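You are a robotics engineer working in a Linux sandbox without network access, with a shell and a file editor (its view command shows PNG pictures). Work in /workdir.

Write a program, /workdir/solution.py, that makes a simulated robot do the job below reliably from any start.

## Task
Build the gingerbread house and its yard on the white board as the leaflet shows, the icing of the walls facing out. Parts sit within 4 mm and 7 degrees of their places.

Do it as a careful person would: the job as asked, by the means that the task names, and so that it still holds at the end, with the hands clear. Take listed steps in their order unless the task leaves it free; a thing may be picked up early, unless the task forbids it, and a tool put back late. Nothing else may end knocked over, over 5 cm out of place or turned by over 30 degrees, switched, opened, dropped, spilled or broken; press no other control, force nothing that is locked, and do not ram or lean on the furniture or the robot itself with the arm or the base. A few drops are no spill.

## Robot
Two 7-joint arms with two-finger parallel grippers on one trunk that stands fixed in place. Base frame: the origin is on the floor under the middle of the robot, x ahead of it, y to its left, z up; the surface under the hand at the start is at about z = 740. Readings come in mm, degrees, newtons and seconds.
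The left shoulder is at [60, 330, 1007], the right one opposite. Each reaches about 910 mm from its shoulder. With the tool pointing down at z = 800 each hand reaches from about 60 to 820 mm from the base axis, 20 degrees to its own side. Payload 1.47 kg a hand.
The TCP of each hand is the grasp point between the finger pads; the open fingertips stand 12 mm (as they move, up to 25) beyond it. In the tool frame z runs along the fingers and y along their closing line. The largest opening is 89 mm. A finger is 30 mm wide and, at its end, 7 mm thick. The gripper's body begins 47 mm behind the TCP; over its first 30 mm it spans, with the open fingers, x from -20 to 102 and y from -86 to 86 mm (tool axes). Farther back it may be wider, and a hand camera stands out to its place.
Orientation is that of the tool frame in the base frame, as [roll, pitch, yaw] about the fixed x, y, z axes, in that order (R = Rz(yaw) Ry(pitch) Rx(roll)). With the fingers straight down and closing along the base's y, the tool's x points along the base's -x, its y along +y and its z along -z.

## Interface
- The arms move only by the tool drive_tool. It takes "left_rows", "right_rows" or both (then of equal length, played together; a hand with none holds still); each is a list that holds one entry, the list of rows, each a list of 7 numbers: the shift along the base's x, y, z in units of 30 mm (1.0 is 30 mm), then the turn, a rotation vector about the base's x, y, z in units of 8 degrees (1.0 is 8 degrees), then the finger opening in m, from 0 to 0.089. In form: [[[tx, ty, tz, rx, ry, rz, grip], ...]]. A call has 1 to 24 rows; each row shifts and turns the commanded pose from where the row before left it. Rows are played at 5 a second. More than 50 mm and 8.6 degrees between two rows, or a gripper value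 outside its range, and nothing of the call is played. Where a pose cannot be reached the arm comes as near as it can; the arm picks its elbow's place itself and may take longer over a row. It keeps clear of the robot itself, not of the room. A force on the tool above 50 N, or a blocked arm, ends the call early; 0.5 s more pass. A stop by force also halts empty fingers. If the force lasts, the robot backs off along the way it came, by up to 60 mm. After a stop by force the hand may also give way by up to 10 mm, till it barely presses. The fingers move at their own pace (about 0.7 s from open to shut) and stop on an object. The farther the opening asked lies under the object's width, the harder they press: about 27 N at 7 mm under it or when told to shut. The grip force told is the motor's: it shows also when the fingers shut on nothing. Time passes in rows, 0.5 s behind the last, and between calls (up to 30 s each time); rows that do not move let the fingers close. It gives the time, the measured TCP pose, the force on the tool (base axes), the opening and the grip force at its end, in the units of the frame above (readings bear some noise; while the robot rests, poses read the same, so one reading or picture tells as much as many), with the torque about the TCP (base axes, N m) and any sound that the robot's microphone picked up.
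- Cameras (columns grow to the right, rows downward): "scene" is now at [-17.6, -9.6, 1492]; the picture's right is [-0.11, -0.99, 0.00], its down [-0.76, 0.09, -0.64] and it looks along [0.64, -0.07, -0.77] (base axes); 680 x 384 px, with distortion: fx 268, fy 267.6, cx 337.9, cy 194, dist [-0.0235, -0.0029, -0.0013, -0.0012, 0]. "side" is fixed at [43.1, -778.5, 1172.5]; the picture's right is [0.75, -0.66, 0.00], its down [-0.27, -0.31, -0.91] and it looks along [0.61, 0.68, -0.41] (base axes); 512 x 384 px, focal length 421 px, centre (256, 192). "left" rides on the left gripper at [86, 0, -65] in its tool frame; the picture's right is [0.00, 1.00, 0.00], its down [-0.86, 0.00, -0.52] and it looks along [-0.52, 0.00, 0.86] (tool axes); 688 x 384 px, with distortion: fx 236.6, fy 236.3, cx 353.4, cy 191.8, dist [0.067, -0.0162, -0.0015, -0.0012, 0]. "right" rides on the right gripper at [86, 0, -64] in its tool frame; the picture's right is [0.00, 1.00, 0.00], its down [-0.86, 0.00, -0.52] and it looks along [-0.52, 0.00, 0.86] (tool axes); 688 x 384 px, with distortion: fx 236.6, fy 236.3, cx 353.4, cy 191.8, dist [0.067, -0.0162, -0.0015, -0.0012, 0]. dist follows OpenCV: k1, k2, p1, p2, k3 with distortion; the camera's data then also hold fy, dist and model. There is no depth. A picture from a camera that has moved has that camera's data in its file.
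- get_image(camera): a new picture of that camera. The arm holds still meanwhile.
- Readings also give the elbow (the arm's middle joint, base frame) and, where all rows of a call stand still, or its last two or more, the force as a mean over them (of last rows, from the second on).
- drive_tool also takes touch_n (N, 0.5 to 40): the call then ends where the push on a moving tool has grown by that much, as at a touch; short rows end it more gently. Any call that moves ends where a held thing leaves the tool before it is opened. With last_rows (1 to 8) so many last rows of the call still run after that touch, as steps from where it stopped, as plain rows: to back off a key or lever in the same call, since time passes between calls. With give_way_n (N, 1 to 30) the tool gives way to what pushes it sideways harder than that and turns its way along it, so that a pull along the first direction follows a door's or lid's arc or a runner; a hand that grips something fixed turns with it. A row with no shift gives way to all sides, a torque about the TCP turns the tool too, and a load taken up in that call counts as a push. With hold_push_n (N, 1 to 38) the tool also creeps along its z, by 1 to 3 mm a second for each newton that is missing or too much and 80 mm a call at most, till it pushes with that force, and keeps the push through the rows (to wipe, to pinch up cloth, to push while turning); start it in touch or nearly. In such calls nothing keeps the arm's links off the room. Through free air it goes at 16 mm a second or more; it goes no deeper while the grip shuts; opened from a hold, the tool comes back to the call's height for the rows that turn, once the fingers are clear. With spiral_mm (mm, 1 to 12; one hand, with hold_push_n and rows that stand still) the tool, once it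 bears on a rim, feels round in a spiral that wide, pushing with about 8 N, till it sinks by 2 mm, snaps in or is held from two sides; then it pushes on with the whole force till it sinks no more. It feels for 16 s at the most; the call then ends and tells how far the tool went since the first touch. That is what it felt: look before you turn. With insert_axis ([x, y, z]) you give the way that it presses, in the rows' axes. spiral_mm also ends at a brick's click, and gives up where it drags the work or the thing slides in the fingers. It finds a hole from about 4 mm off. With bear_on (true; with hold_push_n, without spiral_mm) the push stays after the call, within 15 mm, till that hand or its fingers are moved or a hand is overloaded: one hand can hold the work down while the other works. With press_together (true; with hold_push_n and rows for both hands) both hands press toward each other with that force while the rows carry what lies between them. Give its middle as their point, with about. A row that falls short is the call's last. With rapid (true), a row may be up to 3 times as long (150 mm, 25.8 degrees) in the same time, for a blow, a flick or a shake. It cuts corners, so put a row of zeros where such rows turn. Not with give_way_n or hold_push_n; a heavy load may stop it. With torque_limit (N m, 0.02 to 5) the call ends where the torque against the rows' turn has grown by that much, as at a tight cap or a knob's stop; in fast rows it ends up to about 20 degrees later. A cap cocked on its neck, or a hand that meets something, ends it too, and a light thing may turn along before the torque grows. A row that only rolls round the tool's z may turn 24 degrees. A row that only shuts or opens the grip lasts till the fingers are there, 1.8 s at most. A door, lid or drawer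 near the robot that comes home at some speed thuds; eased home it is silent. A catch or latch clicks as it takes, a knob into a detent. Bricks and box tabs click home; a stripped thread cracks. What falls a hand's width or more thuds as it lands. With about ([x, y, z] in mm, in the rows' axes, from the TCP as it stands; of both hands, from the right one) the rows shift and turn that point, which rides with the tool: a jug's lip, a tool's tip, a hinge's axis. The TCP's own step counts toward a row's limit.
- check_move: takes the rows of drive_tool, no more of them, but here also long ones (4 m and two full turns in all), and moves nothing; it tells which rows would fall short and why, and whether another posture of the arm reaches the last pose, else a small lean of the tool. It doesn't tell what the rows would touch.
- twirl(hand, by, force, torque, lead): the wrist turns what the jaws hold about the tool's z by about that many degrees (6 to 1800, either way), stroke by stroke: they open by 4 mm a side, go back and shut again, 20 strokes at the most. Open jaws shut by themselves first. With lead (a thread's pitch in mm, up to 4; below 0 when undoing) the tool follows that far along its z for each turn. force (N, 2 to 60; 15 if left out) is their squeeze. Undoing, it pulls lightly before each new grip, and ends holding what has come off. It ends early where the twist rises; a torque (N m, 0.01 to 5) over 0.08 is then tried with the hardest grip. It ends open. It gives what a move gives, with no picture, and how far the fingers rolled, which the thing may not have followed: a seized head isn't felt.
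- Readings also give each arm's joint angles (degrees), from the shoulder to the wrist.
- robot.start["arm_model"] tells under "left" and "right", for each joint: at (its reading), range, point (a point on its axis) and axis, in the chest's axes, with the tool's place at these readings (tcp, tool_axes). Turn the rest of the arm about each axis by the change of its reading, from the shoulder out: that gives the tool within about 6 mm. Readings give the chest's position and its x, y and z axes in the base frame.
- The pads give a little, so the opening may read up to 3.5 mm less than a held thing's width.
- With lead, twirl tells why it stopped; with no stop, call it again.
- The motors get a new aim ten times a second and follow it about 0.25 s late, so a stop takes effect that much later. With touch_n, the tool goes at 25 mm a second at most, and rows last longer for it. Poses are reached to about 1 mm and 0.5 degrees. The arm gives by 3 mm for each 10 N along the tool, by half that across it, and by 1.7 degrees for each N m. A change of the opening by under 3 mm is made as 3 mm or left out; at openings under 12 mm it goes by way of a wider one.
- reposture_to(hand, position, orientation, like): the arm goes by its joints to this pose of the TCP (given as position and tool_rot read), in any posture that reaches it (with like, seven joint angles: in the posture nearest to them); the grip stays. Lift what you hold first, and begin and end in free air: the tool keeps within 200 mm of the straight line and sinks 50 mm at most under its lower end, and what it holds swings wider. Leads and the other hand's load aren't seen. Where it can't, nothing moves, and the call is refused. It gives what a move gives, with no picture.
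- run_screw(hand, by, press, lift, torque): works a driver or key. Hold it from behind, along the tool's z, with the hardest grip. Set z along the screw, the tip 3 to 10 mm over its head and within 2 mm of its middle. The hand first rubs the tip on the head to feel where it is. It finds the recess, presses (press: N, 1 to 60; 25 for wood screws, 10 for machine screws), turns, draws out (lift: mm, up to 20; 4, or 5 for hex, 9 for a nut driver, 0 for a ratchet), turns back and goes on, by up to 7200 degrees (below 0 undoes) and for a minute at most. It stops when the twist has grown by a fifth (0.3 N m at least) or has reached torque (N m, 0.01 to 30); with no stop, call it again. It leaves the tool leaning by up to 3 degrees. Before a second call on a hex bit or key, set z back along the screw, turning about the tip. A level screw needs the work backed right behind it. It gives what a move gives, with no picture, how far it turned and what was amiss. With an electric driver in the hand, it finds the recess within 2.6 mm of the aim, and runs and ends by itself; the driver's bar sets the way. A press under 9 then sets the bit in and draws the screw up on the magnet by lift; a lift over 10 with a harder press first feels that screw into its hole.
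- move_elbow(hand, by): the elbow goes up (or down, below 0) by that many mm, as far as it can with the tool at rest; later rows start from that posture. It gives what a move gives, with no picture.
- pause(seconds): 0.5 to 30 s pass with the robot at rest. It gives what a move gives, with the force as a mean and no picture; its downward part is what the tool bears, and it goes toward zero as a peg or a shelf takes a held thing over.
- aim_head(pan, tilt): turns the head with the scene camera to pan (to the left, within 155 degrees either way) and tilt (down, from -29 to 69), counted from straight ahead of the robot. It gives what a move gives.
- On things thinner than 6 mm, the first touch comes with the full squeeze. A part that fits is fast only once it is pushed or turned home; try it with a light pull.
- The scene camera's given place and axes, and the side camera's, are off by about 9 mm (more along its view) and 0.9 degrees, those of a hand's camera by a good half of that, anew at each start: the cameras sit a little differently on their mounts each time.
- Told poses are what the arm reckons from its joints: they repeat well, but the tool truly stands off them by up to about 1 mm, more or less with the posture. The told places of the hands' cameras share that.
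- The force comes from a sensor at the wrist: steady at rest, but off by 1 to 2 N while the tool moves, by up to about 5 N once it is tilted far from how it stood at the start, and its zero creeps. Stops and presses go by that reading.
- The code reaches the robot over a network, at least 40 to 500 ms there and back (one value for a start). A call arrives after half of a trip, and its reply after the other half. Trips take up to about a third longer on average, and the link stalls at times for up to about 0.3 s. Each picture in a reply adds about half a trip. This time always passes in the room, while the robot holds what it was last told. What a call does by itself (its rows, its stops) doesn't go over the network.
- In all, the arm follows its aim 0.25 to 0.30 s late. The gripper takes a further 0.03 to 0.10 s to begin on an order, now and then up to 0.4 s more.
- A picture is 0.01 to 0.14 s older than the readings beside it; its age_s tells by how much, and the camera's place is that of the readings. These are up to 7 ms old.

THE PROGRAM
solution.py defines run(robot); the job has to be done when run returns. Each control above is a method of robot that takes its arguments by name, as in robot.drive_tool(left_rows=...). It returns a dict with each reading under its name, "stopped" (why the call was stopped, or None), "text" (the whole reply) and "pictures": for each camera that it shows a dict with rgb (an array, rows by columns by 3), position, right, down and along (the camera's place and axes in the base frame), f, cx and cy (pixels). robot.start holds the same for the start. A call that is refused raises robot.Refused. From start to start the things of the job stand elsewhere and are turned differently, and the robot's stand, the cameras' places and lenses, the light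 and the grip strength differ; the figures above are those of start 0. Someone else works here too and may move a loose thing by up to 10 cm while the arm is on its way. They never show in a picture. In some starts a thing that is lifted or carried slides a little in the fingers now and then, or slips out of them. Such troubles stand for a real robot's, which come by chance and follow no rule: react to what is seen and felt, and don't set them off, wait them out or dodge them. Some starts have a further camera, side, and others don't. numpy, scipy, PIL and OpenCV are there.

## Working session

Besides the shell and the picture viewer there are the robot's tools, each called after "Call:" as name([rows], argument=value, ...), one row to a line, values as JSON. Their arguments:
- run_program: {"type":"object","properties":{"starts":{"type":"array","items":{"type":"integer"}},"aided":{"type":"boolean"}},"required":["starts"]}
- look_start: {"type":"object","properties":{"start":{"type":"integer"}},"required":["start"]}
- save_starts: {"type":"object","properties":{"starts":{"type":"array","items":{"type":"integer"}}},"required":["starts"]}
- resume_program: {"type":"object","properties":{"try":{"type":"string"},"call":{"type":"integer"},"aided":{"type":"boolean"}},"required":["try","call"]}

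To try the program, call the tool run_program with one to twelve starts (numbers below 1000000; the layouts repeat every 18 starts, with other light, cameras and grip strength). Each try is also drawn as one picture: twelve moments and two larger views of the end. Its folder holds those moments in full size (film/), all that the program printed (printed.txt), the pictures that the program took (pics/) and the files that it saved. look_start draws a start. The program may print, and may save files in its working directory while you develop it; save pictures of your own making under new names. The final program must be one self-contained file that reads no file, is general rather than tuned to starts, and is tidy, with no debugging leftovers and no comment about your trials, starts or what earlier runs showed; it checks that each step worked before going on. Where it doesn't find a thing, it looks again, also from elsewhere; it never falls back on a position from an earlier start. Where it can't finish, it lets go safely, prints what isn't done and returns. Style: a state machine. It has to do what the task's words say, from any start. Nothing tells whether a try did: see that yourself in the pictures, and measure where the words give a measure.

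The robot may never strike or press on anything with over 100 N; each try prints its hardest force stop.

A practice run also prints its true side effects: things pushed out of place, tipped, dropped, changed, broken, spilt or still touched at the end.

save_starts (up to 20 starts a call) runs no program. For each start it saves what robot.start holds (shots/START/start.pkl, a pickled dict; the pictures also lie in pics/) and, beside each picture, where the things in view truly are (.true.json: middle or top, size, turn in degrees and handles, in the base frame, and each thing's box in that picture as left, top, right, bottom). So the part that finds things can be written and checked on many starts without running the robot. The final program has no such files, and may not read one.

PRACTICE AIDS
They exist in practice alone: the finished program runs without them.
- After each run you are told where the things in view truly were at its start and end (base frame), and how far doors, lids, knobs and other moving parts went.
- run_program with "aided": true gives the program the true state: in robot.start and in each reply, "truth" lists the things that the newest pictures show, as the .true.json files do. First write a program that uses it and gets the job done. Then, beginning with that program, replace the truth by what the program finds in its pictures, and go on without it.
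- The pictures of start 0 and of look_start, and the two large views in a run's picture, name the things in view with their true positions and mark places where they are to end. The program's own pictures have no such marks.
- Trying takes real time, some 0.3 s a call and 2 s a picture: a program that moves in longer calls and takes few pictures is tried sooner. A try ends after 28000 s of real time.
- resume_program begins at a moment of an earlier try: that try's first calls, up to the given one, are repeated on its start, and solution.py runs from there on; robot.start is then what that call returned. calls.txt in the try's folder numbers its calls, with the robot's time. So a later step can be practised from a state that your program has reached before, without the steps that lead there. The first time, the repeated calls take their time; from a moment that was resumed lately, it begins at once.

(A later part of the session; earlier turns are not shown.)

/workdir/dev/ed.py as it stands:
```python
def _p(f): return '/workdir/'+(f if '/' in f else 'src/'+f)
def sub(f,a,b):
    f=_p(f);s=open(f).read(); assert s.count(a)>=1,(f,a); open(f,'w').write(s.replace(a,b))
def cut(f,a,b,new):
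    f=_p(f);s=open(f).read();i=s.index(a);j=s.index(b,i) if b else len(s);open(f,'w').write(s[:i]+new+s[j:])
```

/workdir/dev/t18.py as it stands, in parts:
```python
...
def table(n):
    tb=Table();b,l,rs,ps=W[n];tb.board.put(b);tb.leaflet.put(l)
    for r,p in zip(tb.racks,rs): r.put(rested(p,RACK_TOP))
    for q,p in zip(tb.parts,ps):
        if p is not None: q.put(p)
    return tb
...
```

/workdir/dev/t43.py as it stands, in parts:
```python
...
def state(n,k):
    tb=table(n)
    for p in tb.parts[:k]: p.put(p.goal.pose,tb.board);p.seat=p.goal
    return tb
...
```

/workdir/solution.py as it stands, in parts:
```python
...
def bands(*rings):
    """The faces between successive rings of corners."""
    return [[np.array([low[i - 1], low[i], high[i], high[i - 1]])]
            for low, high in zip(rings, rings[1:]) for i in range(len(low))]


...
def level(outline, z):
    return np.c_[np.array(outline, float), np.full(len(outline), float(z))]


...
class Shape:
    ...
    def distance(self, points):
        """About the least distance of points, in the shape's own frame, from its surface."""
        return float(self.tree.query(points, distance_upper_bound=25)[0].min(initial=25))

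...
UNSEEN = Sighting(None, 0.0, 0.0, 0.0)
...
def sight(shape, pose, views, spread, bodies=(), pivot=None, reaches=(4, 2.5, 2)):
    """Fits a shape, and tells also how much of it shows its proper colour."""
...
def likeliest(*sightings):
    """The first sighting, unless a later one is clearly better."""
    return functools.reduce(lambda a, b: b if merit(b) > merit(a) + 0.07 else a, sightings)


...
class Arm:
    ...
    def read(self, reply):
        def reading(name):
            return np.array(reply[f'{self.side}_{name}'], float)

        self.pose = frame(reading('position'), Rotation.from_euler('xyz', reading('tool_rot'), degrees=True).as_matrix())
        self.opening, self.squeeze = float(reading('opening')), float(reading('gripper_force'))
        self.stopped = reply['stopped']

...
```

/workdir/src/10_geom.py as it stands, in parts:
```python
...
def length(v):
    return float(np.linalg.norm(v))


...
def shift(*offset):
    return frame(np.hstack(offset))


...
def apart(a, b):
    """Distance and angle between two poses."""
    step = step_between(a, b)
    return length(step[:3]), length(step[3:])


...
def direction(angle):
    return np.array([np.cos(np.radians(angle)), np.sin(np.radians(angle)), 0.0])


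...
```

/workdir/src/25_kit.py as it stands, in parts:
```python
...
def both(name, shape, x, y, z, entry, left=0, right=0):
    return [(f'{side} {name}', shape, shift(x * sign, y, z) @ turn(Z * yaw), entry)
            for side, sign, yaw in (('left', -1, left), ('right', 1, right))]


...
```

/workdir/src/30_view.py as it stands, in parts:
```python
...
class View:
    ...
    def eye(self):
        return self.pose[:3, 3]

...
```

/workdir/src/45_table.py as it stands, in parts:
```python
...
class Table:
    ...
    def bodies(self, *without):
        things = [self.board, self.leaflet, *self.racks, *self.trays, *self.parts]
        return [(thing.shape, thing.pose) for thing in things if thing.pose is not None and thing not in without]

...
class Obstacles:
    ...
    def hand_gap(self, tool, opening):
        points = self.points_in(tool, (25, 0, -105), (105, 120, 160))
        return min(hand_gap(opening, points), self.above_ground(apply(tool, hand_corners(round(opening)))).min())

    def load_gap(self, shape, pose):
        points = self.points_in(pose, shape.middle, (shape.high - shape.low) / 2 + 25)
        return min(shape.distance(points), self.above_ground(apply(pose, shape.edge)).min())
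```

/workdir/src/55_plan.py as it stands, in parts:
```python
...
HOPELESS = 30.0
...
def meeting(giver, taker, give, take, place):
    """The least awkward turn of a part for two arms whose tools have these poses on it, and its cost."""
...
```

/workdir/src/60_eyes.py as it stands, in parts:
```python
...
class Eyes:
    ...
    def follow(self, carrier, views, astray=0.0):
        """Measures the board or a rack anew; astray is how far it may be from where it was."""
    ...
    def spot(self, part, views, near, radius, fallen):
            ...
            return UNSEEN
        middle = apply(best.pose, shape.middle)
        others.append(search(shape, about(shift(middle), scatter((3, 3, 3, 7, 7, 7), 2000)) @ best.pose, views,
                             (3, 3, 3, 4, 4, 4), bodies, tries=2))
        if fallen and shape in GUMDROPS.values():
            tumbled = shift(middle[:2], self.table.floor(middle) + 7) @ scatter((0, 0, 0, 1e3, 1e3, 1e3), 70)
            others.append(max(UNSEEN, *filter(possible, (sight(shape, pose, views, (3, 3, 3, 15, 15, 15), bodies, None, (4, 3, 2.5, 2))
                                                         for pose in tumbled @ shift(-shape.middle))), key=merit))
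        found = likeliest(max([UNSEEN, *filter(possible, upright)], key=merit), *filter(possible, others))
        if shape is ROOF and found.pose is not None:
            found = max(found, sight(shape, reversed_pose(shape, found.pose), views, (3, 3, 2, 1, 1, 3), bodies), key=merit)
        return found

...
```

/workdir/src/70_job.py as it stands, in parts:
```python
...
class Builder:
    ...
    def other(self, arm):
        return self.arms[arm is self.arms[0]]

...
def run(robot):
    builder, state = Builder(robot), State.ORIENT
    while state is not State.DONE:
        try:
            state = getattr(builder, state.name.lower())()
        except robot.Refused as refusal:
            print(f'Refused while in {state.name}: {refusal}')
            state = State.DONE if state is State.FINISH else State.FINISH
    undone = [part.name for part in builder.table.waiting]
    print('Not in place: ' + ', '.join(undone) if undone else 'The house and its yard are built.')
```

```bash
cd /workdir; cat src/30_view.py src/40_arm.py src/50_grasps.py
```

```text
# ------------------------------------------------------------------ pictures


WEAK_STEP = 0.22
# From and to which hue each colour runs, and between which strengths it begins to count.
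HUES = {Colour.BISCUIT: (36, 61, 0.42, 0.6), Colour.PALE: (60, 74, 0.45, 0.65), Colour.GREEN: (100, 140, 0.25, 0.45),
        Colour.BRICK: (16, 31, 0.55, 0.8), Colour.RED: (3, 16, 0.9, 1.25), Colour.YELLOW: (79, 92, 0.6, 0.95),
        Colour.PURPLE: (-70, -35, 0.25, 0.45), Colour.TRAY: (0, 16, 0.25, 0.4)}


def told_camera(picture):
    left, _, right = np.linalg.svd(np.array([picture['right'], picture['down'], picture['along']], float).T)
    return frame(picture['position'], left @ right)


class View:
    """A picture with its camera's pose; for a hand's camera also the tool's pose and opening."""

    def __init__(self, picture, pose, white, tool=None, opening=0.0):
        self.pose = pose
        self.fingers = [] if tool is None else [(finger_shape(round(opening)), tool)]
        self.focal = np.array([picture['f'], picture.get('fy', picture['f'])], float)
        self.centre = np.array([picture['cx'], picture['cy']]) - 0.4
        self.distortion = np.array(picture.get('dist', np.zeros(5)), float)
        self.rgb = np.float32(picture['rgb'] / np.array(white) * np.mean(white))
        self.size = np.array(self.rgb.shape[1::-1])
        self._cues = {}

    @property
    def eye(self):
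        return self.pose[:3, 3]

    def project(self, points):
        """Pixels of points in the base frame; far outside the picture for what the lens can't see."""
        local = (points - self.eye) @ self.pose[:3, :3]
        depth = np.maximum(local[..., 2], 1e-3)
        x, y = local[..., 0] / depth, local[..., 1] / depth
        k1, k2, p1, p2, k3 = self.distortion
        r = np.minimum(x * x + y * y, 3.2)
        radial = 1 + r * (k1 + r * (k2 + r * k3))
        return np.stack([x * radial + 2 * p1 * x * y + p2 * (r + 2 * x * x),
                         y * radial + 2 * p2 * x * y + p1 * (r + 2 * y * y)], -1) * self.focal + self.centre

    def rays(self, pixels):
        flat = (np.asarray(pixels, float).reshape(-1, 1, 2) - self.centre) / self.focal
        flat = cv2.undistortPoints(flat, np.eye(3), self.distortion)[:, 0]
        return unit(np.c_[flat, np.ones(len(flat))] @ self.pose[:3, :3].T)

    def at_height(self, pixels, z):
        rays = self.rays(pixels)
        return self.eye + rays * ((z - self.eye[2]) / np.minimum(rays[:, 2], -1e-3))[:, None]

    def ground(self):
        """For each pixel, row by row, the spot that it shows a little over the table."""
        return np.float32(self.at_height(np.indices(self.size[::-1])[::-1].reshape(2, -1).T, BOARD_TOP)[:, :2])

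    def contains(self, pixels, margin=4):
        return ((pixels > margin) & (pixels < self.size - 1 - margin)).all(-1)

    def sees(self, points, bodies):
        """Which points are in the picture and hidden neither by the fingers nor by one of the bodies."""
        seen = self.contains(self.project(points))
        for shape, pose in (*bodies, *self.fingers):
            back = inverse(pose)
            seen[seen] = ~shape.hides(apply(back, self.eye), apply(back, points[seen]))
        return seen

    def outline(self, shape, pose, bodies):
        """Indices of the edge samples of a shape that should show."""
        towards = unit(apply(inverse(pose), self.eye) - shape.edge)
        a, b = (towards * shape.normal_a).sum(1), (towards * shape.normal_b).sum(1)
        shown = np.flatnonzero((a * b < 0) | (shape.crease & (np.minimum(a, b) > 0.08)))
        return shown[self.sees(apply(pose, shape.edge[shown]), [(shape, pose), *bodies])]

    def faces(self, shape, pose, bodies):
        """Which of a shape's face samples should show, and their columns and rows."""
        points = apply(pose, shape.skin)
        seen = (unit(apply(inverse(pose), self.eye) - shape.skin) * shape.skin_normal).sum(1) > 0.25
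        seen[seen] = self.sees(points[seen], [(shape, pose), *bodies])
        return seen, *np.int32(self.project(points[seen]) + 0.5).T

    def beside(self, bodies):
        """A mask of the pixels that none of the bodies takes up."""
        mask = np.ones(self.rgb.shape[:2], np.uint8)
        for shape, pose in bodies:
            corners = apply(pose, shape.triangles[:, :3])
            for triangle in self.project(corners[((corners - self.eye) @ self.pose[:3, 2]).min(1) > 10]):
                cv2.fillConvexPoly(mask, np.int32(triangle.clip(-3000, 3000) + 0.5), 0)
        return cv2.erode(mask, np.ones((3, 3), np.uint8))

    def contrast(self):
        """Channels in which a step means much the same in light and in shade."""
        red, green, blue = np.moveaxis(np.sqrt(self.rgb + 10), -1, 0)
        return np.dstack([(red + green + blue) / 3, red - green, (red + green) / 2 - blue])

    def likeness(self):
        """For each pixel, how much it looks like each Colour, from 0 to 255."""
        red, green, blue = np.moveaxis(cv2.GaussianBlur(self.rgb, (0, 0), 0.7) + 4, -1, 0)
        warm, yellow = np.log(red / green), np.log(green / blue)
        hue, vivid = np.degrees(np.arctan2(yellow, warm)), np.hypot(warm, yellow)
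        bright = np.maximum(np.maximum(red, green), blue)

        def ramp(value, none, full):
            return np.clip((value - none) / (full - none), 0, 1)

        maps = np.zeros(self.rgb.shape[:2] + (len(Colour),), np.float32)
        for colour, (low, high, dull, rich) in HUES.items():
            maps[..., colour] = (ramp(hue, low - 4, low) * ramp(hue, high + 4, high) * ramp(vivid, dull, rich)
                                 * ramp(bright, 22, 36))
        maps[..., Colour.WHITE] = ramp(vivid, 0.22, 0.12) * ramp(bright, 70, 110)
        whitish, reddish = maps[..., Colour.WHITE], maps[..., [Colour.TRAY, Colour.BRICK]].max(-1)
        for stripe, own, other in ((Colour.WHITE_STRIPE, whitish, reddish), (Colour.RED_STRIPE, reddish, whitish)):
            maps[..., stripe] = own * ramp(cv2.blur(other, (17, 17)), 0.005, 0.04)
        return np.uint8(255 * maps)

    def clear(self):
        """Where the picture isn't taken up by the fingers."""
        mask = self.beside(self.fingers)
        mask[[0, -1]] = mask[:, [0, -1]] = 0
        return mask

    def cues(self, blur):
        """Smoothed maps for searching: the doubled edge direction in two channels, and the likeness."""
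        if blur not in self._cues:
            smooth = cv2.GaussianBlur(self.contrast, (0, 0), 0.7)
            dx, dy = (cv2.Sobel(smooth, cv2.CV_32F, *order) / 8 for order in ((1, 0), (0, 1)))
            doubled = np.dstack([(dy * dy - dx * dx).sum(2), -2 * (dx * dy).sum(2)])
            doubled /= (dx * dx + dy * dy).sum(2, keepdims=True) + WEAK_STEP ** 2
            ridges = cv2.GaussianBlur(doubled, (0, 0), blur) - cv2.GaussianBlur(doubled, (0, 0), 2 + 3 * blur)
            self._cues[blur] = np.float16(ridges * (1.3 + 0.5 * blur)), cv2.GaussianBlur(self.likeness, (0, 0), blur / 2)
        return self._cues[blur]

    def steps(self, pixels, along, reach):
        """The three clearest steps across the direction along at each pixel: offsets and strengths."""
        across = along[:, ::-1] * (-1, 1)
        offsets = np.arange(-reach - 2.5, reach + 2.6, 0.5)
        profile = 0
        for aside in (-1, 0, 1):
            spots = ((pixels + aside * along)[:, None] + across[:, None] * offsets[:, None]).astype(np.float32)
            profile = profile + cv2.remap(self.contrast, spots, None, cv2.INTER_CUBIC, borderMode=cv2.BORDER_REPLICATE)
        slope = np.linalg.norm(gaussian_filter1d(profile, 1.3, axis=1, order=1), axis=2)[:, 4:-4] * 2 / 3
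        before, here, after = slope[:, :-2], slope[:, 1:-1], slope[:, 2:]
        peaks = np.where((here >= before) & (here > after), here, 0)
        places = offsets[5:-5] + 0.25 * np.clip((before - after) / np.minimum(before + after - 2 * here, -1e-6), -1, 1)
        best = np.argsort(-peaks, 1)[:, :3]
        return across, np.take_along_axis(places, best, 1), np.take_along_axis(peaks, best, 1)


# ------------------------------------------------------------------ the arms

DOWN = frame(axes=np.diag([-1.0, 1.0, -1.0]))
ARM_SPAN = 649.0
WRIST_OFFSET = 76.0
WRIST_TO_TCP = 247.0
# The spare reach of an arm that is all but stretched out, and of one that is all but folded up.
LEAST_SPARE, MOST_SPARE = 6.0, 460.0
LEAST_SHIFT, LEAST_TURN = 1.15, 0.55


def tool_pose(place, yaw, lean=(0, 0, 0)):
    """Fingers down, camera towards yaw + 180 degrees, then leaned by a level rotation vector."""
    return shift(place) @ turn(lean) @ turn(Z * yaw) @ DOWN


class Arm:
    """One arm: its kinematics, its moves and its camera."""

    def __init__(self, robot, side):
        self.robot, self.side = robot, side
        self.sign = 1 if side == 'left' else -1
        model, chest = robot.start['arm_model'][side], np.array(robot.start['chest position'], float)
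        self.zero, self.limits = np.array(model['at'], float), np.array(model['range'], float)
        self.pivots, self.axes = np.array(model['point']) + chest, unit(model['axis'])
        self.tool = frame(np.array(model['tcp']) + chest, np.array(model['tool_axes']).T)
        self.shoulder = chest + (60, 330 * self.sign, 0)
        self.home = tool_pose((380, 400 * self.sign, 1000), 180)
        self.forget_calibration()
        self.read(robot.start)
        self.grip, self.job = min(self.opening, 89.0), None

    def forget_calibration(self):
        """The camera's pose in the tool frame, and its white."""
        self.mount, self.white = None, (1, 1, 1)

    def read(self, reply):
        def reading(name):
            return np.array(reply[f'{self.side}_{name}'], float)

        self.pose = frame(reading('position'), Rotation.from_euler('xyz', reading('tool_rot'), degrees=True).as_matrix())
        self.opening, self.squeeze = float(reading('opening')), float(reading('gripper_force'))
        self.stopped = reply['stopped']

    def forward(self, joints):
        moved, pivots, axes = np.eye(4), [], []
        for pivot, axis, angle in zip(self.pivots, self.axes, joints - self.zero):
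            pivots.append(apply(moved, pivot))
            axes.append(moved[:3, :3] @ axis)
            moved = shift(pivots[-1]) @ turn(axes[-1] * angle) @ shift(-pivots[-1]) @ moved
        return moved @ self.tool, np.array(pivots), np.array(axes)

    def posture(self, pose):
        """Joint angles for a pose with the elbow up and the arm least twisted."""
        joints = np.array([bearing(pose[:3, 3] - self.shoulder), 0, 0, 90, 0, 80, 0.0])
        for attempt in range(80):
            tool, pivots, axes = self.forward(joints)
            error = np.r_[(pose - tool)[:3, 3] / 300, np.radians(rotation_of(pose @ inverse(tool)))]
            jacobian = np.c_[np.cross(axes, tool[:3, 3] - pivots) / 300, axes].T
            solver = jacobian.T @ np.linalg.inv(jacobian @ jacobian.T + 1e-4 * np.eye(6))
            change = solver @ error
            if attempt < 60:
                change -= 0.3 * (np.eye(7) - solver @ jacobian) @ np.radians(joints * (0, 0, 1, 0, 1, 0, 0))
            change *= min(1, 0.2 / max(1e-9, np.abs(change).max()))
            joints = np.clip(joints + np.degrees(change), self.limits[:, 0] + 2, self.limits[:, 1] - 2)
        return joints

    def spare_reach(self, poses):
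        """By how much the arm could stretch farther at a pose, or at each of many."""
        axis = poses[..., :3, 2]
        wrist = poses[..., :3, 3] - WRIST_TO_TCP * axis - self.shoulder
        along, across = (wrist * axis).sum(-1), np.linalg.norm(np.cross(wrist, axis), axis=-1)
        return ARM_SPAN - np.hypot(along, across - WRIST_OFFSET)

    def strain(self, poses):
        """How awkward a pose is, or each of many; infinite where the arm can't take it."""
        outward = np.einsum('...i,...ij->...j', poses[..., :3, 3] - self.shoulder, poses[..., :3, :3])
        roll = np.degrees(np.abs(np.arctan2(outward[..., 1], outward[..., 0])))
        lean = np.degrees(np.arccos(np.clip(-poses[..., 2, 2], -1, 1)))
        spare = self.spare_reach(poses)
        strain = (lean / 40) ** 2 + (roll / 140) ** 4 + ((spare - np.clip(spare, 45, MOST_SPARE)) / 25) ** 2
        return np.where((spare > LEAST_SPARE) & (roll < 160) & (lean < 66), strain, np.inf)

    def within_reach(self, pose, spare):
        """The pose, drawn towards the shoulder as far as it takes to leave so much spare reach."""
        inward = -direction(bearing(pose[:3, 3] - self.shoulder))
        for _ in range(60):
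            if self.spare_reach(pose) < spare:
                pose = shift(6 * inward) @ pose
        return pose

    def split(self, pose):
        """A pose as place, yaw and lean; the yaw is counted so that the wrist never passes its stop."""
        axis = pose[:3, 2]
        lean = unit(np.cross(-Z, axis)) * angle_between(-Z, axis)
        yaw = bearing(-(turn(-lean) @ pose)[:3, 0])
        outward = bearing(pose[:3, 3] - self.shoulder)
        return np.r_[pose[:3, 3], outward + (yaw - outward) % 360, lean]

    def path(self, start, goal, stride, swing=7.0):
        """Poses from start to goal, at most stride mm and swing degrees apart."""
        a, b = self.split(start), self.split(goal)
        count = int(np.ceil(max(length((b - a)[:3]) / stride, length((b - a)[3:]) / swing, 1e-6)))
        return [tool_pose(c[:3], c[3], c[4:]) for c in np.linspace(a, b, count + 1)[1:]]

    def drive(self, poses, **options):
        rows = [np.r_[(b - a)[:3, 3] / 30, rotation_of(b @ inverse(a)) / 8, self.grip / 1000].tolist()
                for a, b in zip([self.pose] + poses, poses)]
        self.read(self.robot.drive_tool(**{f'{self.side}_rows': [rows]}, **options))

    def move(self, *goals, stride=35.0, **options):
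        """Drives through the goals; tells whether it got to the end without a stop."""
        poses = []
        for start, goal in zip((self.pose,) + goals, goals):
            poses += self.path(start, goal, stride)
        for first in range(0, len(poses), 24):
            self.drive(poses[first:first + 24], **options)
            if self.stopped or max(apart(self.pose, poses[:first + 24][-1])) > 5:
                return False
        return True

    def settle(self, goal, point=(0, 0, 0), **options):
        """Brings a point of the tool to where a goal has it, as nearly as the arm's least steps allow."""
        for _ in range(4):
            twist = rotation_of(goal @ inverse(self.pose))
            twist *= np.abs(twist) > LEAST_TURN / 2
            turned = shift(self.pose[:3, 3]) @ turn(twist) @ frame(axes=self.pose[:3, :3])
            miss = apply(goal, point) - apply(turned, point)
            miss *= np.abs(miss) > LEAST_SHIFT / 2
            if not miss.any() and not twist.any():
                break
            if not self.move(shift(miss) @ turned, **options):
                return False
        return True

        self.grip = float(np.clip(opening, 0, 89))
        self.drive([self.pose] * 2)

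    def look(self):
        picture = self.robot.get_image(camera=self.side)['pictures'][self.side]
        if self.mount is None:
            self.mount = inverse(self.pose) @ told_camera(picture)
        return View(picture, self.pose @ self.mount, self.white, self.pose, self.opening)

    def reposture(self, pose):
        """Goes by the joints to a pose in free air, in the posture that leaves the most play."""
        angles = Rotation.from_matrix(pose[:3, :3]).as_euler('xyz', degrees=True)
        try:
            self.read(self.robot.reposture_to(hand=self.side, position=pose[:3, 3].tolist(),
                                              orientation=angles.tolist(), like=self.posture(pose).tolist()))
        except self.robot.Refused:
            return False
        return not self.stopped


# ------------------------------------------------------------------ grasps

# How the jaws can close on each part: the direction, the middle along it, the width, and a cost.
# Holds on thin edges are for parts that lie flat, and for when no other will do.
ON_EDGES = 3
FLAT = (Y, 0, 7, 0)
TIERS = [FLAT, (X, 0, 54, 3), (X, 0, 43.4, 3), (X, 0, 31, 3)]
TABS = [(slope, slope[2] * APEX + TAB_FROM_RIDGE, 14.6, 6) for slope in (turn(Y * angle)[:3, 0] for angle in (PITCH, 180 - PITCH))]
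HOLDS = {GABLE: [FLAT, (X, 0, 76.4, 3), *TABS], WALL: [FLAT, (X, 0, 80, 5), (Z, 34, 68, 5)],
         FENCE: [FLAT, (X, 0, 60, 5), (Z, 20.5, 41, 5)], LOWER_TREE: TIERS + [(X, 0, 24, 3), (Z, 32, 64, 5)],
         UPPER_TREE: TIERS + [(Z, 34, 68, 5)], CANE: [(Y, 0, 7.8, 0), (X, 0, 7.8, 3), (X, 10, 27.8, 5), (Z, 36.2, 72.4, 9)],
         CHIMNEY: [(X, 0, 27, 0), (Y, 0, 27, 0), (Z, 22.5, 45, 5)],
         ROOF: [(direction(angle), 0, 17, abs(angle) / 11) for angle in (0, 15, -15, 30, -30)] + [(X, 5.5, 77, 7)],
         **{shape: [(Y, 0, 17.6, 0)] for shape in GUMDROPS.values()}}
JAW_PLAY = 6.0

Grasps = collections.namedtuple('Grasps', 'tool width back contact size cost')


def open_for(width):
    return min(width + 2 * JAW_PLAY, 89.0)


def shut_for(shape, width):
    """Thin parts take the full squeeze; on the others it would be too hard, and gumdrops are soft."""
    return 0.0 if width < 10 else width - 2.6 if shape in GUMDROPS.values() else width - 5


def pad_places(touching, blocking, near, palm):
    """Where the pads can lie on a part, from its samples as depth and side in the hand's directions.

    touching holds the samples that each of the two pads can meet, blocking those in the way of the fingers.
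    Yields the fingertips' side and depth, the middle of the contact, and its size.
    """
    low, high = np.vstack(touching).min(0), np.vstack(touching).max(0)
    steps = np.maximum((high - low) / (12, 9), (1.5, 3.5))
    for side in (low[1] + high[1]) / 2 + steps[1] * np.arange(-4, 5):
        deepest = min(blocking[np.abs(blocking[:, 1] - side) < PAD_HALF_WIDTH + 2, 0].min(initial=np.inf) - 2,
                      near[np.abs(near[:, 1] - side) < 30, 0].min(initial=np.inf) + palm, high[0] + 14)
        for depth in np.arange(deepest, low[0] + 3.5, -steps[0])[:16]:
            patches = [spots[(np.abs(spots - (depth - 19.5, side)) < (18.5, PAD_HALF_WIDTH - 1)).all(1)]
                       for spots in touching]
            if min(map(len, patches)) >= 2:
                yield side, depth, np.vstack(patches).mean(0), min(length(patch.std(0)) for patch in patches)


@functools.lru_cache(None)
def grasps_of(shape):
    """Every way to take a part, in the part's frame; back is how far the hand must go to be clear of it."""
    found = []
    for closing, middle, width, cost in HOLDS[shape]:
        samples, facing = shape.cloud, np.sign(shape.cloud @ closing - middle)
        if cost >= ON_EDGES:
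            samples = np.vstack([shape.skin, shape.edge, shape.edge])
            facing = np.vstack([shape.skin_normal, shape.normal_a, shape.normal_b]) @ closing
        beside = samples @ closing - middle
        touching = [samples[(np.abs(sign * beside - width / 2) < 0.7) & (sign * facing > 0.6)] for sign in (-1, 1)]
        blocking = samples[(np.abs(beside) > width / 2 + 0.8) & (np.abs(beside) < open_for(width) / 2 + 9)]
        tip = max(fingertip(width), fingertip(open_for(width)))
        for angle in range(0, 360, 10):
            approach = apply(turn(closing * angle), Y if closing[2] else -Z)
            axes = np.array([approach, np.cross(closing, approach)])
            for side, depth, contact, size in pad_places([points @ axes.T for points in touching], blocking @ axes.T,
                                                         shape.cloud @ axes.T, tip + 40):
                tool = frame(closing * middle + (depth - tip, side) @ axes, np.c_[axes[1], closing, axes[0]])
                back = max(40, depth - (shape.cloud @ approach).min() + 14)
                found += [(pose, width, back, closing * middle + contact @ axes, size, cost)
                          for pose in (tool, tool @ turn(Z * 180))]
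    return Grasps(*map(np.array, zip(*found)))


def weakness(shape, grasps, pose):
    """How insecure each grasp is for a part that stands or lies in this pose."""
    down, lever = -pose[2, :3], shape.skin.mean(0) - grasps.contact
    twist = np.abs((np.cross(lever, down) * grasps.tool[:, :3, 1]).sum(1))
    off_centre = np.abs(((grasps.contact - grasps.tool[:, :3, 3]) * grasps.tool[:, :3, 0]).sum(1))
    top_heavy = np.maximum(6 - lever @ down, 0)
    return grasps.cost / 2 + (8 + 0.4 * twist) / (grasps.size + 0.5) + top_heavy / 25 + off_centre / 40
```

```bash
cd /workdir; cat src/55_plan.py; python -m pyflakes solution.py 2>&1 | head; awk 'length>130' solution.py | wc -l
```

```text
# ------------------------------------------------------------------ planning

HOPELESS = 30.0
RELAY_COST = 4.0
# How high up one hand takes a part from the other, and the ways in which the two may be turned there.
MEETING_HEIGHT = 860.0
TILTS = np.array([turn(Z * yaw) @ turn(X * roll) @ turn(Y * pitch)
                  for yaw in (0, 25, -25, 50, -50) for roll in (0, 15, -15) for pitch in (0, -20)])

Plan = collections.namedtuple('Plan', 'cost arm seat pick_turn place_turn grasp width back contact')


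class End:
    """One end of a transfer: what it costs to have the hand there with each grasp, in each turn of the part.

    Grasps like the shunned ones, which are poses of the tool, cost more.
    """

    def __init__(self, arm, shape, pose, way_out, obstacles, shunned=()):
        self.shape, self.grasps, self.way_out, self.obstacles = shape, grasps_of(shape), way_out, obstacles
        self.tools = (pose @ SYMMETRIES[shape])[:, None] @ self.grasps.tool
        self.backed = self.tools.copy()
        self.backed[..., 3] -= self.tools[..., 2] * self.grasps.back[:, None]
        strain = np.max([arm.strain(tools) for tools in (self.tools, shift(way_out) @ self.tools, self.backed)], axis=0)
        for width in np.unique(self.grasps.width):
            chosen = (self.grasps.width == width) & np.isfinite(strain)
            tips = np.array([(x, y, fingertip(open_for(width)), 1) for x in (-PAD_HALF_WIDTH, PAD_HALF_WIDTH)
                             for y in np.array([-1, 1]) * (open_for(width) / 2 + 7)])
            grounded = obstacles.above_ground((tips @ transposed(self.tools[chosen]))[..., :3]).min(1) <= 1
            strain[chosen] += np.where(grounded, np.inf, 0)
        self.costs = strain + weakness(shape, self.grasps, pose)
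        for tool in shunned:
            self.costs += 3 * np.exp(5 * ((self.tools * tool)[..., :3, :3].sum((-1, -2)) - 3))

    def least(self):
        return self.costs.min(0)

    def best(self, index, limit):
        """The least cost of a grasp with the hand's clearance counted in, and the turn that has it."""
        best, opening = (limit, None), open_for(self.grasps.width[index])
        for turned in np.argsort(self.costs[:, index]):
            cost, tool = self.costs[turned, index], self.tools[turned, index]
            if cost >= best[0]:
                break
            gap = np.inf
            for pose in (tool, tool @ shift(0, 0, -15), tool @ shift(0, 0, -35), shift(self.way_out / 2) @ tool,
                         shift(self.way_out) @ tool, self.backed[turned, index]):
                if cost + crowding(gap) < best[0]:
                    gap = min(gap, self.obstacles.hand_gap(pose, opening))
            if cost + crowding(gap) < best[0]:
                best = (cost + crowding(gap), turned)
        return best

    def fits(self, index):
        """Whether the open hand goes over the part itself."""
        tool, width = self.grasps.tool[index], self.grasps.width[index]
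        return hand_gap(open_for(width), apply(inverse(tool), self.shape.cloud)) > 0.8

    def choices(self, count):
        """So many cheap grasps that are unlike each other, with their costs and turns."""
        free, chosen = [], []
        for width in np.unique(self.grasps.width):
            indices = np.flatnonzero((self.grasps.width == width) & (self.least < HOPELESS))
            trials = ((*self.best(index, HOPELESS), index) for index in indices[np.argsort(self.least[indices])])
            free += itertools.islice((trial for trial in trials if trial[1] is not None), 12 * count)
        for cost, turned, index in sorted(free):
            unlike = (length((self.grasps.tool[index] - self.grasps.tool[other]) * (20, 20, 20, 1)) > 8 for *_, other in chosen)
            if len(chosen) < count and all(unlike) and self.fits(index):
                chosen.append((cost, turned, index))
        return chosen


def crowding(gap):
    """The cost of passing so near to something."""
    return 2.0 / gap ** 1.5 if gap > 0.25 else np.inf


def pick_end(arm, part, obstacles, shunned):
    """The end where an arm takes a part as it now stands, lies or is held out."""
    if part.giver:
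        obstacles = obstacles.with_hand(part.giver.pose, open_for(part.giver.job.width))
    return End(arm, part.shape, part.pose, part.source().way_out(), obstacles, shunned)


def seat_end(arm, seat, obstacles):
    """The end at a seat; a part held by its edges is hard to guide into one."""
    end = End(arm, seat.shape, seat.pose @ seat.rest, seat.way_out(), obstacles)
    end.costs += 8 * (end.grasps.cost >= ON_EDGES) * (seat.entry > 0)
    return end


def plan_transfer(picks, seat, obstacles, limit=HOPELESS):
    """The best arm and grasp to take a part to a seat, or None; picks holds each arm's end at the part."""
    shape, grasps, best = seat.shape, grasps_of(seat.shape), None
    for arm, pick in picks.items():
        place = seat_end(arm, seat, obstacles)
        for index in np.argsort(pick.least + place.least)[:1500]:
            if pick.least[index] + place.least[index] >= limit - 0.1:
                break
            place_cost, place_turn = place.best(index, limit - pick.least[index])
            pick_cost, pick_turn = pick.best(index, limit - place_cost) if place_turn is not None else (0, None)
            if pick_turn is not None and pick.fits(index):
                limit = pick_cost + place_cost
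                best = Plan(limit, arm, seat, SYMMETRIES[shape][pick_turn], seat.rest @ SYMMETRIES[shape][place_turn],
                            *(column[index] for column in grasps[:4]))
    return best


def relays(part, table):
    """Kinds of places where a part can wait for another grip, the safest first, each with its extra cost.

    A fallen gumdrop is too small to be righted in the fingers: it is let go so far tipped that it topples
    one side nearer to upright. The last resort for a fallen part is to lay it, as it is, where it has more room.
    """
    def on_trays(rest, height=0.0):
        seats = [seat for seat in table.free_spots(part, rest, height) if seat.carrier in table.trays]
        return sorted(seats, key=lambda seat: length(seat.pose[:3, 3] - part.middle))[:16]

    yield RELAY_COST, [slot for slot in table.free_slots(part) if slot is not part.seat]
    tilt = angle_between(Z, part.pose[:3, 2])
    if part.shape in GUMDROPS.values() and tilt > 50:
        yield RELAY_COST, on_trays(turn(Y * max(tilt - 60, 5)), 4)
    elif part.shape not in (CANE, LOWER_TREE, UPPER_TREE):
        yield RELAY_COST * (3 if part.shape in THIN else 1), table.free_spots(part, np.eye(4))
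    if tilt > 50:
        rests = [rest for rest in RESTS[part.shape] if rest[2, 2] < 0.5]
        yield HOPELESS, on_trays(max(rests, key=lambda rest: rest[2, :3] @ part.pose[2, :3]))


def plan_relay(picks, arms, part, table, limit):
    """The first leg of a cheap way to a part's goal that sets it down for another grip, or None.

    The plan's cost is that of the whole way.
    """
    now, later = Obstacles(table.bodies(part)), Obstacles(table.bodies_at_turn(part))
    best = None
    for extra, seats in relays(part, table):
        for seat in seats:
            first = plan_transfer(picks, seat, now, min(limit - extra, HOPELESS))
            if first and seat.rest[2, 2] < 1:
                return first
            second = first and plan_transfer({arm: seat_end(arm, seat, later) for arm in arms}, part.goal, later,
                                             min(limit - extra - first.cost, HOPELESS))
            if second:
                best = first._replace(cost=first.cost + second.cost + extra)
                limit = best.cost - 1
        if best:
            break
    return best


def meeting(giver, taker, give, take, place):
    """The least awkward turn of a part for two arms whose tools have these poses on it, and its cost."""
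    down, across = unit(give[:3, 2] + take[:3, 2]), unit(give[:3, 2] - take[:3, 2]) * giver.sign
    upright = frame(axes=[np.cross(across, down), -across, -down]) @ shift(-take[:3, 3])
    poses = shift(place, MEETING_HEIGHT) @ TILTS @ upright
    strain = giver.strain(poses @ give) + taker.strain(poses @ take)
    return poses[strain.argmin()], strain.min()


def plan_handover(picks, arms, part, table, limit):
    """The first leg of the cheapest way to a part's goal that passes it to the other hand in the air, or None."""
    shape, grasps, obstacles, best = part.shape, grasps_of(part.shape), Obstacles(table.bodies(part)), None
    ends = [(RELAY_COST, part.goal)] + [(3 * RELAY_COST, slot) for slot in table.free_slots(part)[::3]]
    for giver, pick in picks.items():
        taker = arms[giver is arms[0]]
        takes = [(extra + cost, index) for extra, seat in ends for cost, _, index in seat_end(taker, seat, obstacles).choices(30)]
        for (pick_cost, turned, first), (take_cost, second), flip in itertools.product(
                pick.choices(30), takes, SYMMETRIES[shape][:2]):
            give, take = grasps.tool[first], flip @ grasps.tool[second]
            pose, strain = meeting(giver, taker, give, take, table.front) if pick_cost + take_cost < limit else (None, np.inf)
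            cost = pick_cost + take_cost + strain
            if cost < limit:
                hand = apply(inverse(take) @ give, hand_cloud(round(open_for(grasps.width[first]))))
                cost += crowding(min(hand_gap(open_for(grasps.width[second]), hand + back * Z) for back in (0, 15, 35)) - 2)
            if cost < limit:
                while min(obstacles.load_gap(shape, pose), *(obstacles.hand_gap(pose @ tool, 89) for tool in (give, take))) < 24:
                    pose = shift(15 * Z) @ pose
                limit, seat = cost, Seat('the other hand', shape, None, pose, -HOVER)
                best = Plan(cost, giver, seat, SYMMETRIES[shape][turned], np.eye(4), *(column[first] for column in grasps[:4]))
    return best


def press_on(arm, part, way, obstacles):
    """The cost and the pose of the shut hand to press on a lying part, free all along a way, or None."""
    spots = apply(part.pose, part.shape.skin[part.shape.skin_normal @ part.pose[2, :3] > 0.8])
    off_centre = np.linalg.norm(spots - apply(part.pose, part.shape.skin.mean(0)), axis=1)
    trials = []
    for yaw, lean in itertools.product(range(0, 360, 45), [0 * X] + [size * direction(angle) for size in (25, 45) for angle in range(0, 360, 45)]):
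        corners = apply(tool_pose((0, 0, 0), yaw, lean), hand_corners(0))
        tip = corners[corners[:, 2] < corners[:, 2].min() + 1].mean(0)
        for index in np.argsort(off_centre)[::len(spots) // 12 + 1][:8]:
            tool = tool_pose(spots[index] - tip, yaw, lean)
            trials.append((max(arm.strain(tool), arm.strain(shift(way) @ tool)) + off_centre[index] / 10, tool))
    return next(((cost, tool) for cost, tool in sorted(trials, key=lambda trial: trial[0]) if cost < HOPELESS
                 and all(obstacles.hand_gap(shift(offset) @ tool, 0) > 4 for offset in (0 * Z, way, way / 2, 30 * Z))), None)


def plan_drag(arms, part, table):
    """The arm, its pose and the way to slide a lying part to where it can be taken, or None."""
    obstacles, options = Obstacles(table.bodies(part)), []

    def room(way):
        return obstacles.load_gap(part.shape, shift(way + 3 * Z) @ part.pose)

    least = min(room(0 * Z), 2.5) - 0.7
    for angle in range(0, 360, 30):
        for way in np.outer((30, 55, 80), direction(angle)):
            if min(room(way - back * unit(way)) for back in range(0, 30, 5)) < least:
                break
            picks = [cost for arm in arms
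                     for cost, *_ in End(arm, part.shape, shift(way) @ part.pose, 20 * Z, obstacles).choices(1)]
            falls = table.floor(part.middle + way) < table.floor(part.middle)
            options.append((min(picks, default=HOPELESS) + 3 * falls + length((part.middle + way)[:2] - table.front) / 60, way))
    for _, way in sorted(options, key=lambda option: option[0])[:6]:
        presses = [(*press, arm) for arm in arms for press in [press_on(arm, part, way, obstacles)] if press]
        if presses:
            _, tool, arm = min(presses, key=lambda press: press[0])
            return arm, tool, way
    return None


def plan_route(arm, goal, obstacles, load, margin):
    """Waypoints from the arm's pose to a goal, as low as a margin from the obstacles allows, or None."""
    def gap(tool):
        least = obstacles.hand_gap(tool, max(arm.grip, arm.opening))
        return least if load is None else min(least, obstacles.load_gap(load.shape, tool @ load.local))

    def passable(tool):
        needed = min([margin] + [end_gap - 1 + 0.15 * (length((tool - end)[:2, 3]) + apart(tool, end)[1]) for end, end_gap in ends])
        return arm.spare_reach(tool) > LEAST_SPARE - 4 and gap(tool) > needed

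    ends = [(end, gap(end)) for end in (arm.pose, goal)]
    routes = [[goal]]
    for rise, pull in sorted(itertools.product((0, 25, 50, 80, 120, 170), (0, 60, 130)), key=sum):
        height = max(arm.pose[2, 3], goal[2, 3]) + rise
        up, over = (arm.within_reach(shift(0, 0, height - end[2, 3]) @ end, LEAST_SPARE + 4) for end in (arm.pose, goal))
        middle = (arm.split(up) + arm.split(over)) / 2
        middle = tool_pose(middle[:3] - pull * direction(bearing(middle[:3] - arm.shoulder)), middle[3], middle[4:])
        routes.append([up, arm.within_reach(middle, 30), over, goal])
    for route in routes:
        poses = [pose for a, b in zip([arm.pose] + route, route) for pose in arm.path(a, b, 10, 5)]
        if all(passable(pose) for start in range(4) for pose in poses[start::4]):
            return route
    return None


def viewpoints(arm, target, distance, slant, obstacles):
    """Poses of the tool from which its camera sees a spot, each from another side; slant lowers the side views."""
    outward = direction(bearing(target - arm.shoulder))
    for roll, away, aside in ((0, 30, 0), (70, 15, 0), (-70, 15, 0), (0, 12, 25), (0, 0, 0), (0, 12, -25),
                              (140, 0, 0), (-140, 0, 0)):
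        pose = tool_pose((0, 0, 0), bearing(outward) + 180 + roll, np.cross(outward, Z) * away + outward * aside)
        pose = pose @ turn(Y * -slant * (roll != 0))
        for farther in range(0, 150, 25):
            placed = arm.within_reach(shift(target - apply(pose, (10, 0, distance + farther))) @ pose, 25)
            if obstacles.hand_gap(placed, arm.grip) > 35 and arm.spare_reach(placed) < MOST_SPARE:
                yield placed
                break


python3.13: No module named pyflakes
5
```

```bash
cd /workdir; cat build.sh; head -5 solution.py; awk 'length>124 {print FILENAME": "FNR": "length": "$0}' src/*.py; python - <<'E'
import ast,re,collections
s=open('/workdir/solution.py').read();t=ast.parse(s)
names=collections.Counter(re.findall(r'[A-Za-z_][A-Za-z_0-9]*',s))
print([n for n,c in names.items() if c==1 and any(isinstance(x,(ast.FunctionDef,ast.ClassDef)) and x.name==n or isinstance(x,ast.Name) and x.id==n and isinstance(x.ctx,ast.Store) or isinstance(x,ast.arg) and x.arg==n or isinstance(x,ast.Attribute) and x.attr==n and isinstance(x.ctx,ast.Store) for x in ast.walk(t))])
E
```

```text
#!/bin/bash
# build.sh [final] | build.sh RUN CALL [trick.py]
cd /workdir; cat src/*.py > solution.py
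if [ "$1" != final ]; then cat dev/hooks.py >> solution.py
 if [ -n "$2" ]; then python - "$1" "$2" >> solution.py <<'P'
import pickle,sys,glob
S=pickle.load(open(glob.glob(f'runs/{sys.argv[1]}*/snaps.pkl')[0],'rb'));c=int(sys.argv[2]);s=S[c];s['calls']=c
print(f'_RESUME = pickle.loads({pickle.dumps(s)!r})')
P
 fi
 [ -n "$3" ] && cat $3 >> solution.py
fi
python -m py_compile solution.py && wc -l solution.py
import collections
import copy
import enum
import functools
import itertools
src/25_kit.py: 95: 126:     faces += [face for loop in [outline] + [hole[::-1] for hole in holes] for face in bands(level(loop, -14), level(loop, 0))]
src/25_kit.py: 124: 133:          *[(name, shape, place @ CANE_LEAN, entry) for name, shape, place, entry in both('candy cane', CANE, 32, -48, -12, 12, 180)],
src/27_hand.py: 58: 128:     return [(span, sides, (outline * sides).sum(1)[:, None]) for (span, outline), sides in zip(hand_sections(opening), normals)]
src/45_table.py: 137: 125:         return self.bodies(part, *earlier) + [(other.shape, (other if other.done else other.goal).pose) for other in earlier]
src/45_table.py: 169: 126:         return [seat for seat in seats if shape.distance(apply(inverse(seat.pose @ seat.rest), points[seat.pose[2, 3]])) > 10]
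src/50_grasps.py: 8: 131: TABS = [(slope, slope[2] * APEX + TAB_FROM_RIDGE, 14.6, 6) for slope in (turn(Y * angle)[:3, 0] for angle in (PITCH, 180 - PITCH))]
src/55_plan.py: 68: 128:             unlike = (length((self.grasps.tool[index] - self.grasps.tool[other]) * (20, 20, 20, 1)) > 8 for *_, other in chosen)
src/55_plan.py: 168: 130:         takes = [(extra + cost, index) for extra, seat in ends for cost, _, index in seat_end(taker, seat, obstacles).choices(30)]
src/55_plan.py: 172: 126:             pose, strain = meeting(giver, taker, give, take, table.front) if pick_cost + take_cost < limit else (None, np.inf)
src/55_plan.py: 178: 129:                 while min(obstacles.load_gap(shape, pose), *(obstacles.hand_gap(pose @ tool, 89) for tool in (give, take))) < 24:
src/55_plan.py: 181: 127:                 best = Plan(cost, giver, seat, SYMMETRIES[shape][turned], np.eye(4), *(column[first] for column in grasps[:4]))
src/55_plan.py: 190: 147:     for yaw, lean in itertools.product(range(0, 360, 45), [0 * X] + [size * direction(angle) for size in (25, 45) for angle in range(0, 360, 45)]):
src/55_plan.py: 197: 125:                  and all(obstacles.hand_gap(shift(offset) @ tool, 0) > 4 for offset in (0 * Z, way, way / 2, 30 * Z))), None)
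src/55_plan.py: 215: 128:             options.append((min(picks, default=HOPELESS) + 3 * falls + length((part.middle + way)[:2] - table.front) / 60, way))
src/55_plan.py: 231: 132:         needed = min([margin] + [end_gap - 1 + 0.15 * (length((tool - end)[:2, 3]) + apart(tool, end)[1]) for end, end_gap in ends])
src/60_eyes.py: 87: 127:             found = measure(shape, pose, views, bodies, shift(part.middle), (3, 3, 0.05, 0.05, 0.05, 3), (15, 15, 0, 0, 0, 12))
src/60_eyes.py: 160: 135:             others.append(max(UNSEEN, *filter(possible, (sight(shape, pose, views, (3, 3, 3, 15, 15, 15), bodies, None, (4, 3, 2.5, 2))
src/70_job.py: 166: 125:         return not carrier or self.eyes.follow(carrier, [view]) or bool(astray) and self.eyes.follow(carrier, [view], astray)
['orient', 'choose', 'retreat', 'give_up', 'release', 'check', 'finish', 'run']
```

```bash
cd /workdir/dev; cp ../solution.py /tmp/before_tidy.py; python - <<'E'
from ed import *
sub('10_geom.py','import collections\n','''"""Builds the gingerbread house and its yard on the white board, in the leaflet's order.

The parts, the board and the racks are known as shapes, and are found by fitting these to the cameras' pictures.
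A state machine (Builder) takes one part after the other: it plans a grasp, makes sure that the part is there,
carries it over its seat, measures both, lowers it by touch, and looks whether it stayed. A part that has been
moved, has slid in the fingers or has fallen is sought and measured anew, and taken in another grip if need be.
"""

import collections
''')
sub('25_kit.py','''    faces += [face for loop in [outline] + [hole[::-1] for hole in holes] for face in bands(level(loop, -14), level(loop, 0))]
''','''    for loop in [outline] + [hole[::-1] for hole in holes]:
        faces += bands(level(loop, -14), level(loop, 0))
''')
sub('25_kit.py','''entry) for name, shape, place, entry in both('candy''','''entry)
           for name, shape, place, entry in both('candy''')
sub('27_hand.py','''[:, None]) for (span, outline), sides in zip''','''[:, None])
            for (span, outline), sides in zip''')
sub('45_table.py','''        return self.bodies(part, *earlier) + [(other.shape, (other if other.done else other.goal).pose) for other in earlier]
''','''        built = [(other.shape, (other if other.done else other.goal).pose) for other in earlier]
        return self.bodies(part, *earlier) + built
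''')
sub('45_table.py','''        return [seat for seat in seats if shape.distance(''','''        return [seat for seat in seats
                if shape.distance(''')
sub('50_grasps.py','''14.6, 6) for slope in''','''14.6, 6)
        for slope in''')
sub('55_plan.py','''> 8 for *_, other in chosen)''','''> 8
                      for *_, other in chosen)''')
sub('55_plan.py','''in ends for cost, _, index in seat_end''','''in ends
                 for cost, _, index in seat_end''')
sub('55_plan.py','''            pose, strain = meeting(giver, taker, give, take, table.front) if pick_cost + take_cost < limit else (None, np.inf)
''','''            if pick_cost + take_cost >= limit:
                continue
            pose, strain = meeting(giver, taker, give, take, table.front)
''')
sub('55_plan.py','''                while min(obstacles.load_gap(shape, pose), *(obstacles.hand_gap(pose @ tool, 89) for tool in (give, take))) < 24:
''','''                while min(obstacles.load_gap(shape, pose), obstacles.hand_gap(pose @ give, 89),
                          obstacles.hand_gap(pose @ take, 89)) < 24:
''')
sub('55_plan.py','''SYMMETRIES[shape][turned], np.eye(4), *(column''','''SYMMETRIES[shape][turned], np.eye(4),
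                            *(column''')
sub('55_plan.py','''    trials = []
    for yaw, lean in itertools.product(range(0, 360, 45), [0 * X] + [size * direction(angle) for size in (25, 45) for angle in range(0, 360, 45)]):
''','''    leans = [0 * X] + [size * direction(angle) for size in (25, 45) for angle in range(0, 360, 45)]
    trials = []
    for yaw, lean in itertools.product(range(0, 360, 45), leans):
''')
sub('55_plan.py','''    return next(((cost, tool) for cost, tool in sorted(trials, key=lambda trial: trial[0]) if cost < HOPELESS
                 and all(obstacles.hand_gap(shift(offset) @ tool, 0) > 4 for offset in (0 * Z, way, way / 2, 30 * Z))), None)
''','''    offsets = (0 * Z, way, way / 2, 30 * Z)
    return next(((cost, tool) for cost, tool in sorted(trials, key=lambda trial: trial[0]) if cost < HOPELESS
                 and all(obstacles.hand_gap(shift(offset) @ tool, 0) > 4 for offset in offsets)), None)
''')
sub('55_plan.py','''            options.append((min(picks, default=HOPELESS) + 3 * falls + length((part.middle + way)[:2] - table.front) / 60, way))
''','''            remote = length((part.middle + way)[:2] - table.front) / 60
            options.append((min(picks, default=HOPELESS) + 3 * falls + remote, way))
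''')
sub('55_plan.py','''+ apart(tool, end)[1]) for end, end_gap in ends])''','''+ apart(tool, end)[1])
                                 for end, end_gap in ends])''')
sub('60_eyes.py','''shift(part.middle), (3, 3, 0.05, 0.05, 0.05, 3), (15''','''shift(part.middle),
                            (3, 3, 0.05, 0.05, 0.05, 3), (15''')
cut('60_eyes.py','''            others.append(max(UNSEEN, *filter(possible, (sight(''','''        found = likeliest(max([UNSEEN''','''            others.append(max([UNSEEN, *filter(possible, (
                sight(shape, pose, views, (3, 3, 3, 15, 15, 15), bodies, None, (4, 3, 2.5, 2))
                for pose in tumbled @ shift(-shape.middle)))], key=merit))
''')
sub('70_job.py','''        return not carrier or self.eyes.follow(carrier, [view]) or bool(astray) and self.eyes.follow(carrier, [view], astray)
''','''        if not carrier or self.eyes.follow(carrier, [view]):
            return True
        return astray > 0 and self.eyes.follow(carrier, [view], astray)
''')
sub('30_view.py','pictures\n\n\nWEAK','pictures\n\nWEAK')
E
cd ..; ./build.sh final; diff /tmp/before_tidy.py solution.py | grep -c '^>' ; grep -n "max(.*UNSEEN\|max(\*\|min(\*" solution.py; python - <<'E'
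s=open('/workdir/solution.py').read()
import re
print(len(re.findall(r'\n{4,}',s)), repr(s[-60:]))
for m in re.finditer(r'(\n*)# -{60,} (.*)',s): print(len(m[1]),m[2])
E
```

```text
2290 solution.py
47
1721:            others.append(max([UNSEEN, *filter(possible, (
1724:        found = likeliest(max([UNSEEN, *filter(possible, upright)], key=merit), *filter(possible, others))
0 "undone) if undone else 'The house and its yard are built.')\n"
2 poses
3 shapes
3 the kit
3 the hand
3 pictures
3 fitting shapes to pictures
3 searching pictures for shapes
3 the arms
3 what is on the table
3 grasps
3 planning
3 keeping track of things
3 the job
```

```bash
cd /workdir/dev; python - <<'E'
from ed import *
sub('70_job.py','''        except robot.Refused as refusal:
            print(f'Refused while in {state.name}: {refusal}')
''','''        except Exception as trouble:  # A refused call or any other fault: the hands must still let go safely.
            print(f'Broke off in {state.name}: {trouble!r}')
''')
E
cd ..; ./build.sh final; cp solution.py final_v1.py; tail -14 solution.py
```

```text
2290 solution.py
            self.park(arm)
        return State.DONE


def run(robot):
    builder, state = Builder(robot), State.ORIENT
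    while state is not State.DONE:
        try:
            state = getattr(builder, state.name.lower())()
        except Exception as trouble:  # A refused call or any other fault: the hands must still let go safely.
            print(f'Broke off in {state.name}: {trouble!r}')
            state = State.DONE if state is State.FINISH else State.FINISH
    undone = [part.name for part in builder.table.waiting]
    print('Not in place: ' + ', '.join(undone) if undone else 'The house and its yard are built.')
```

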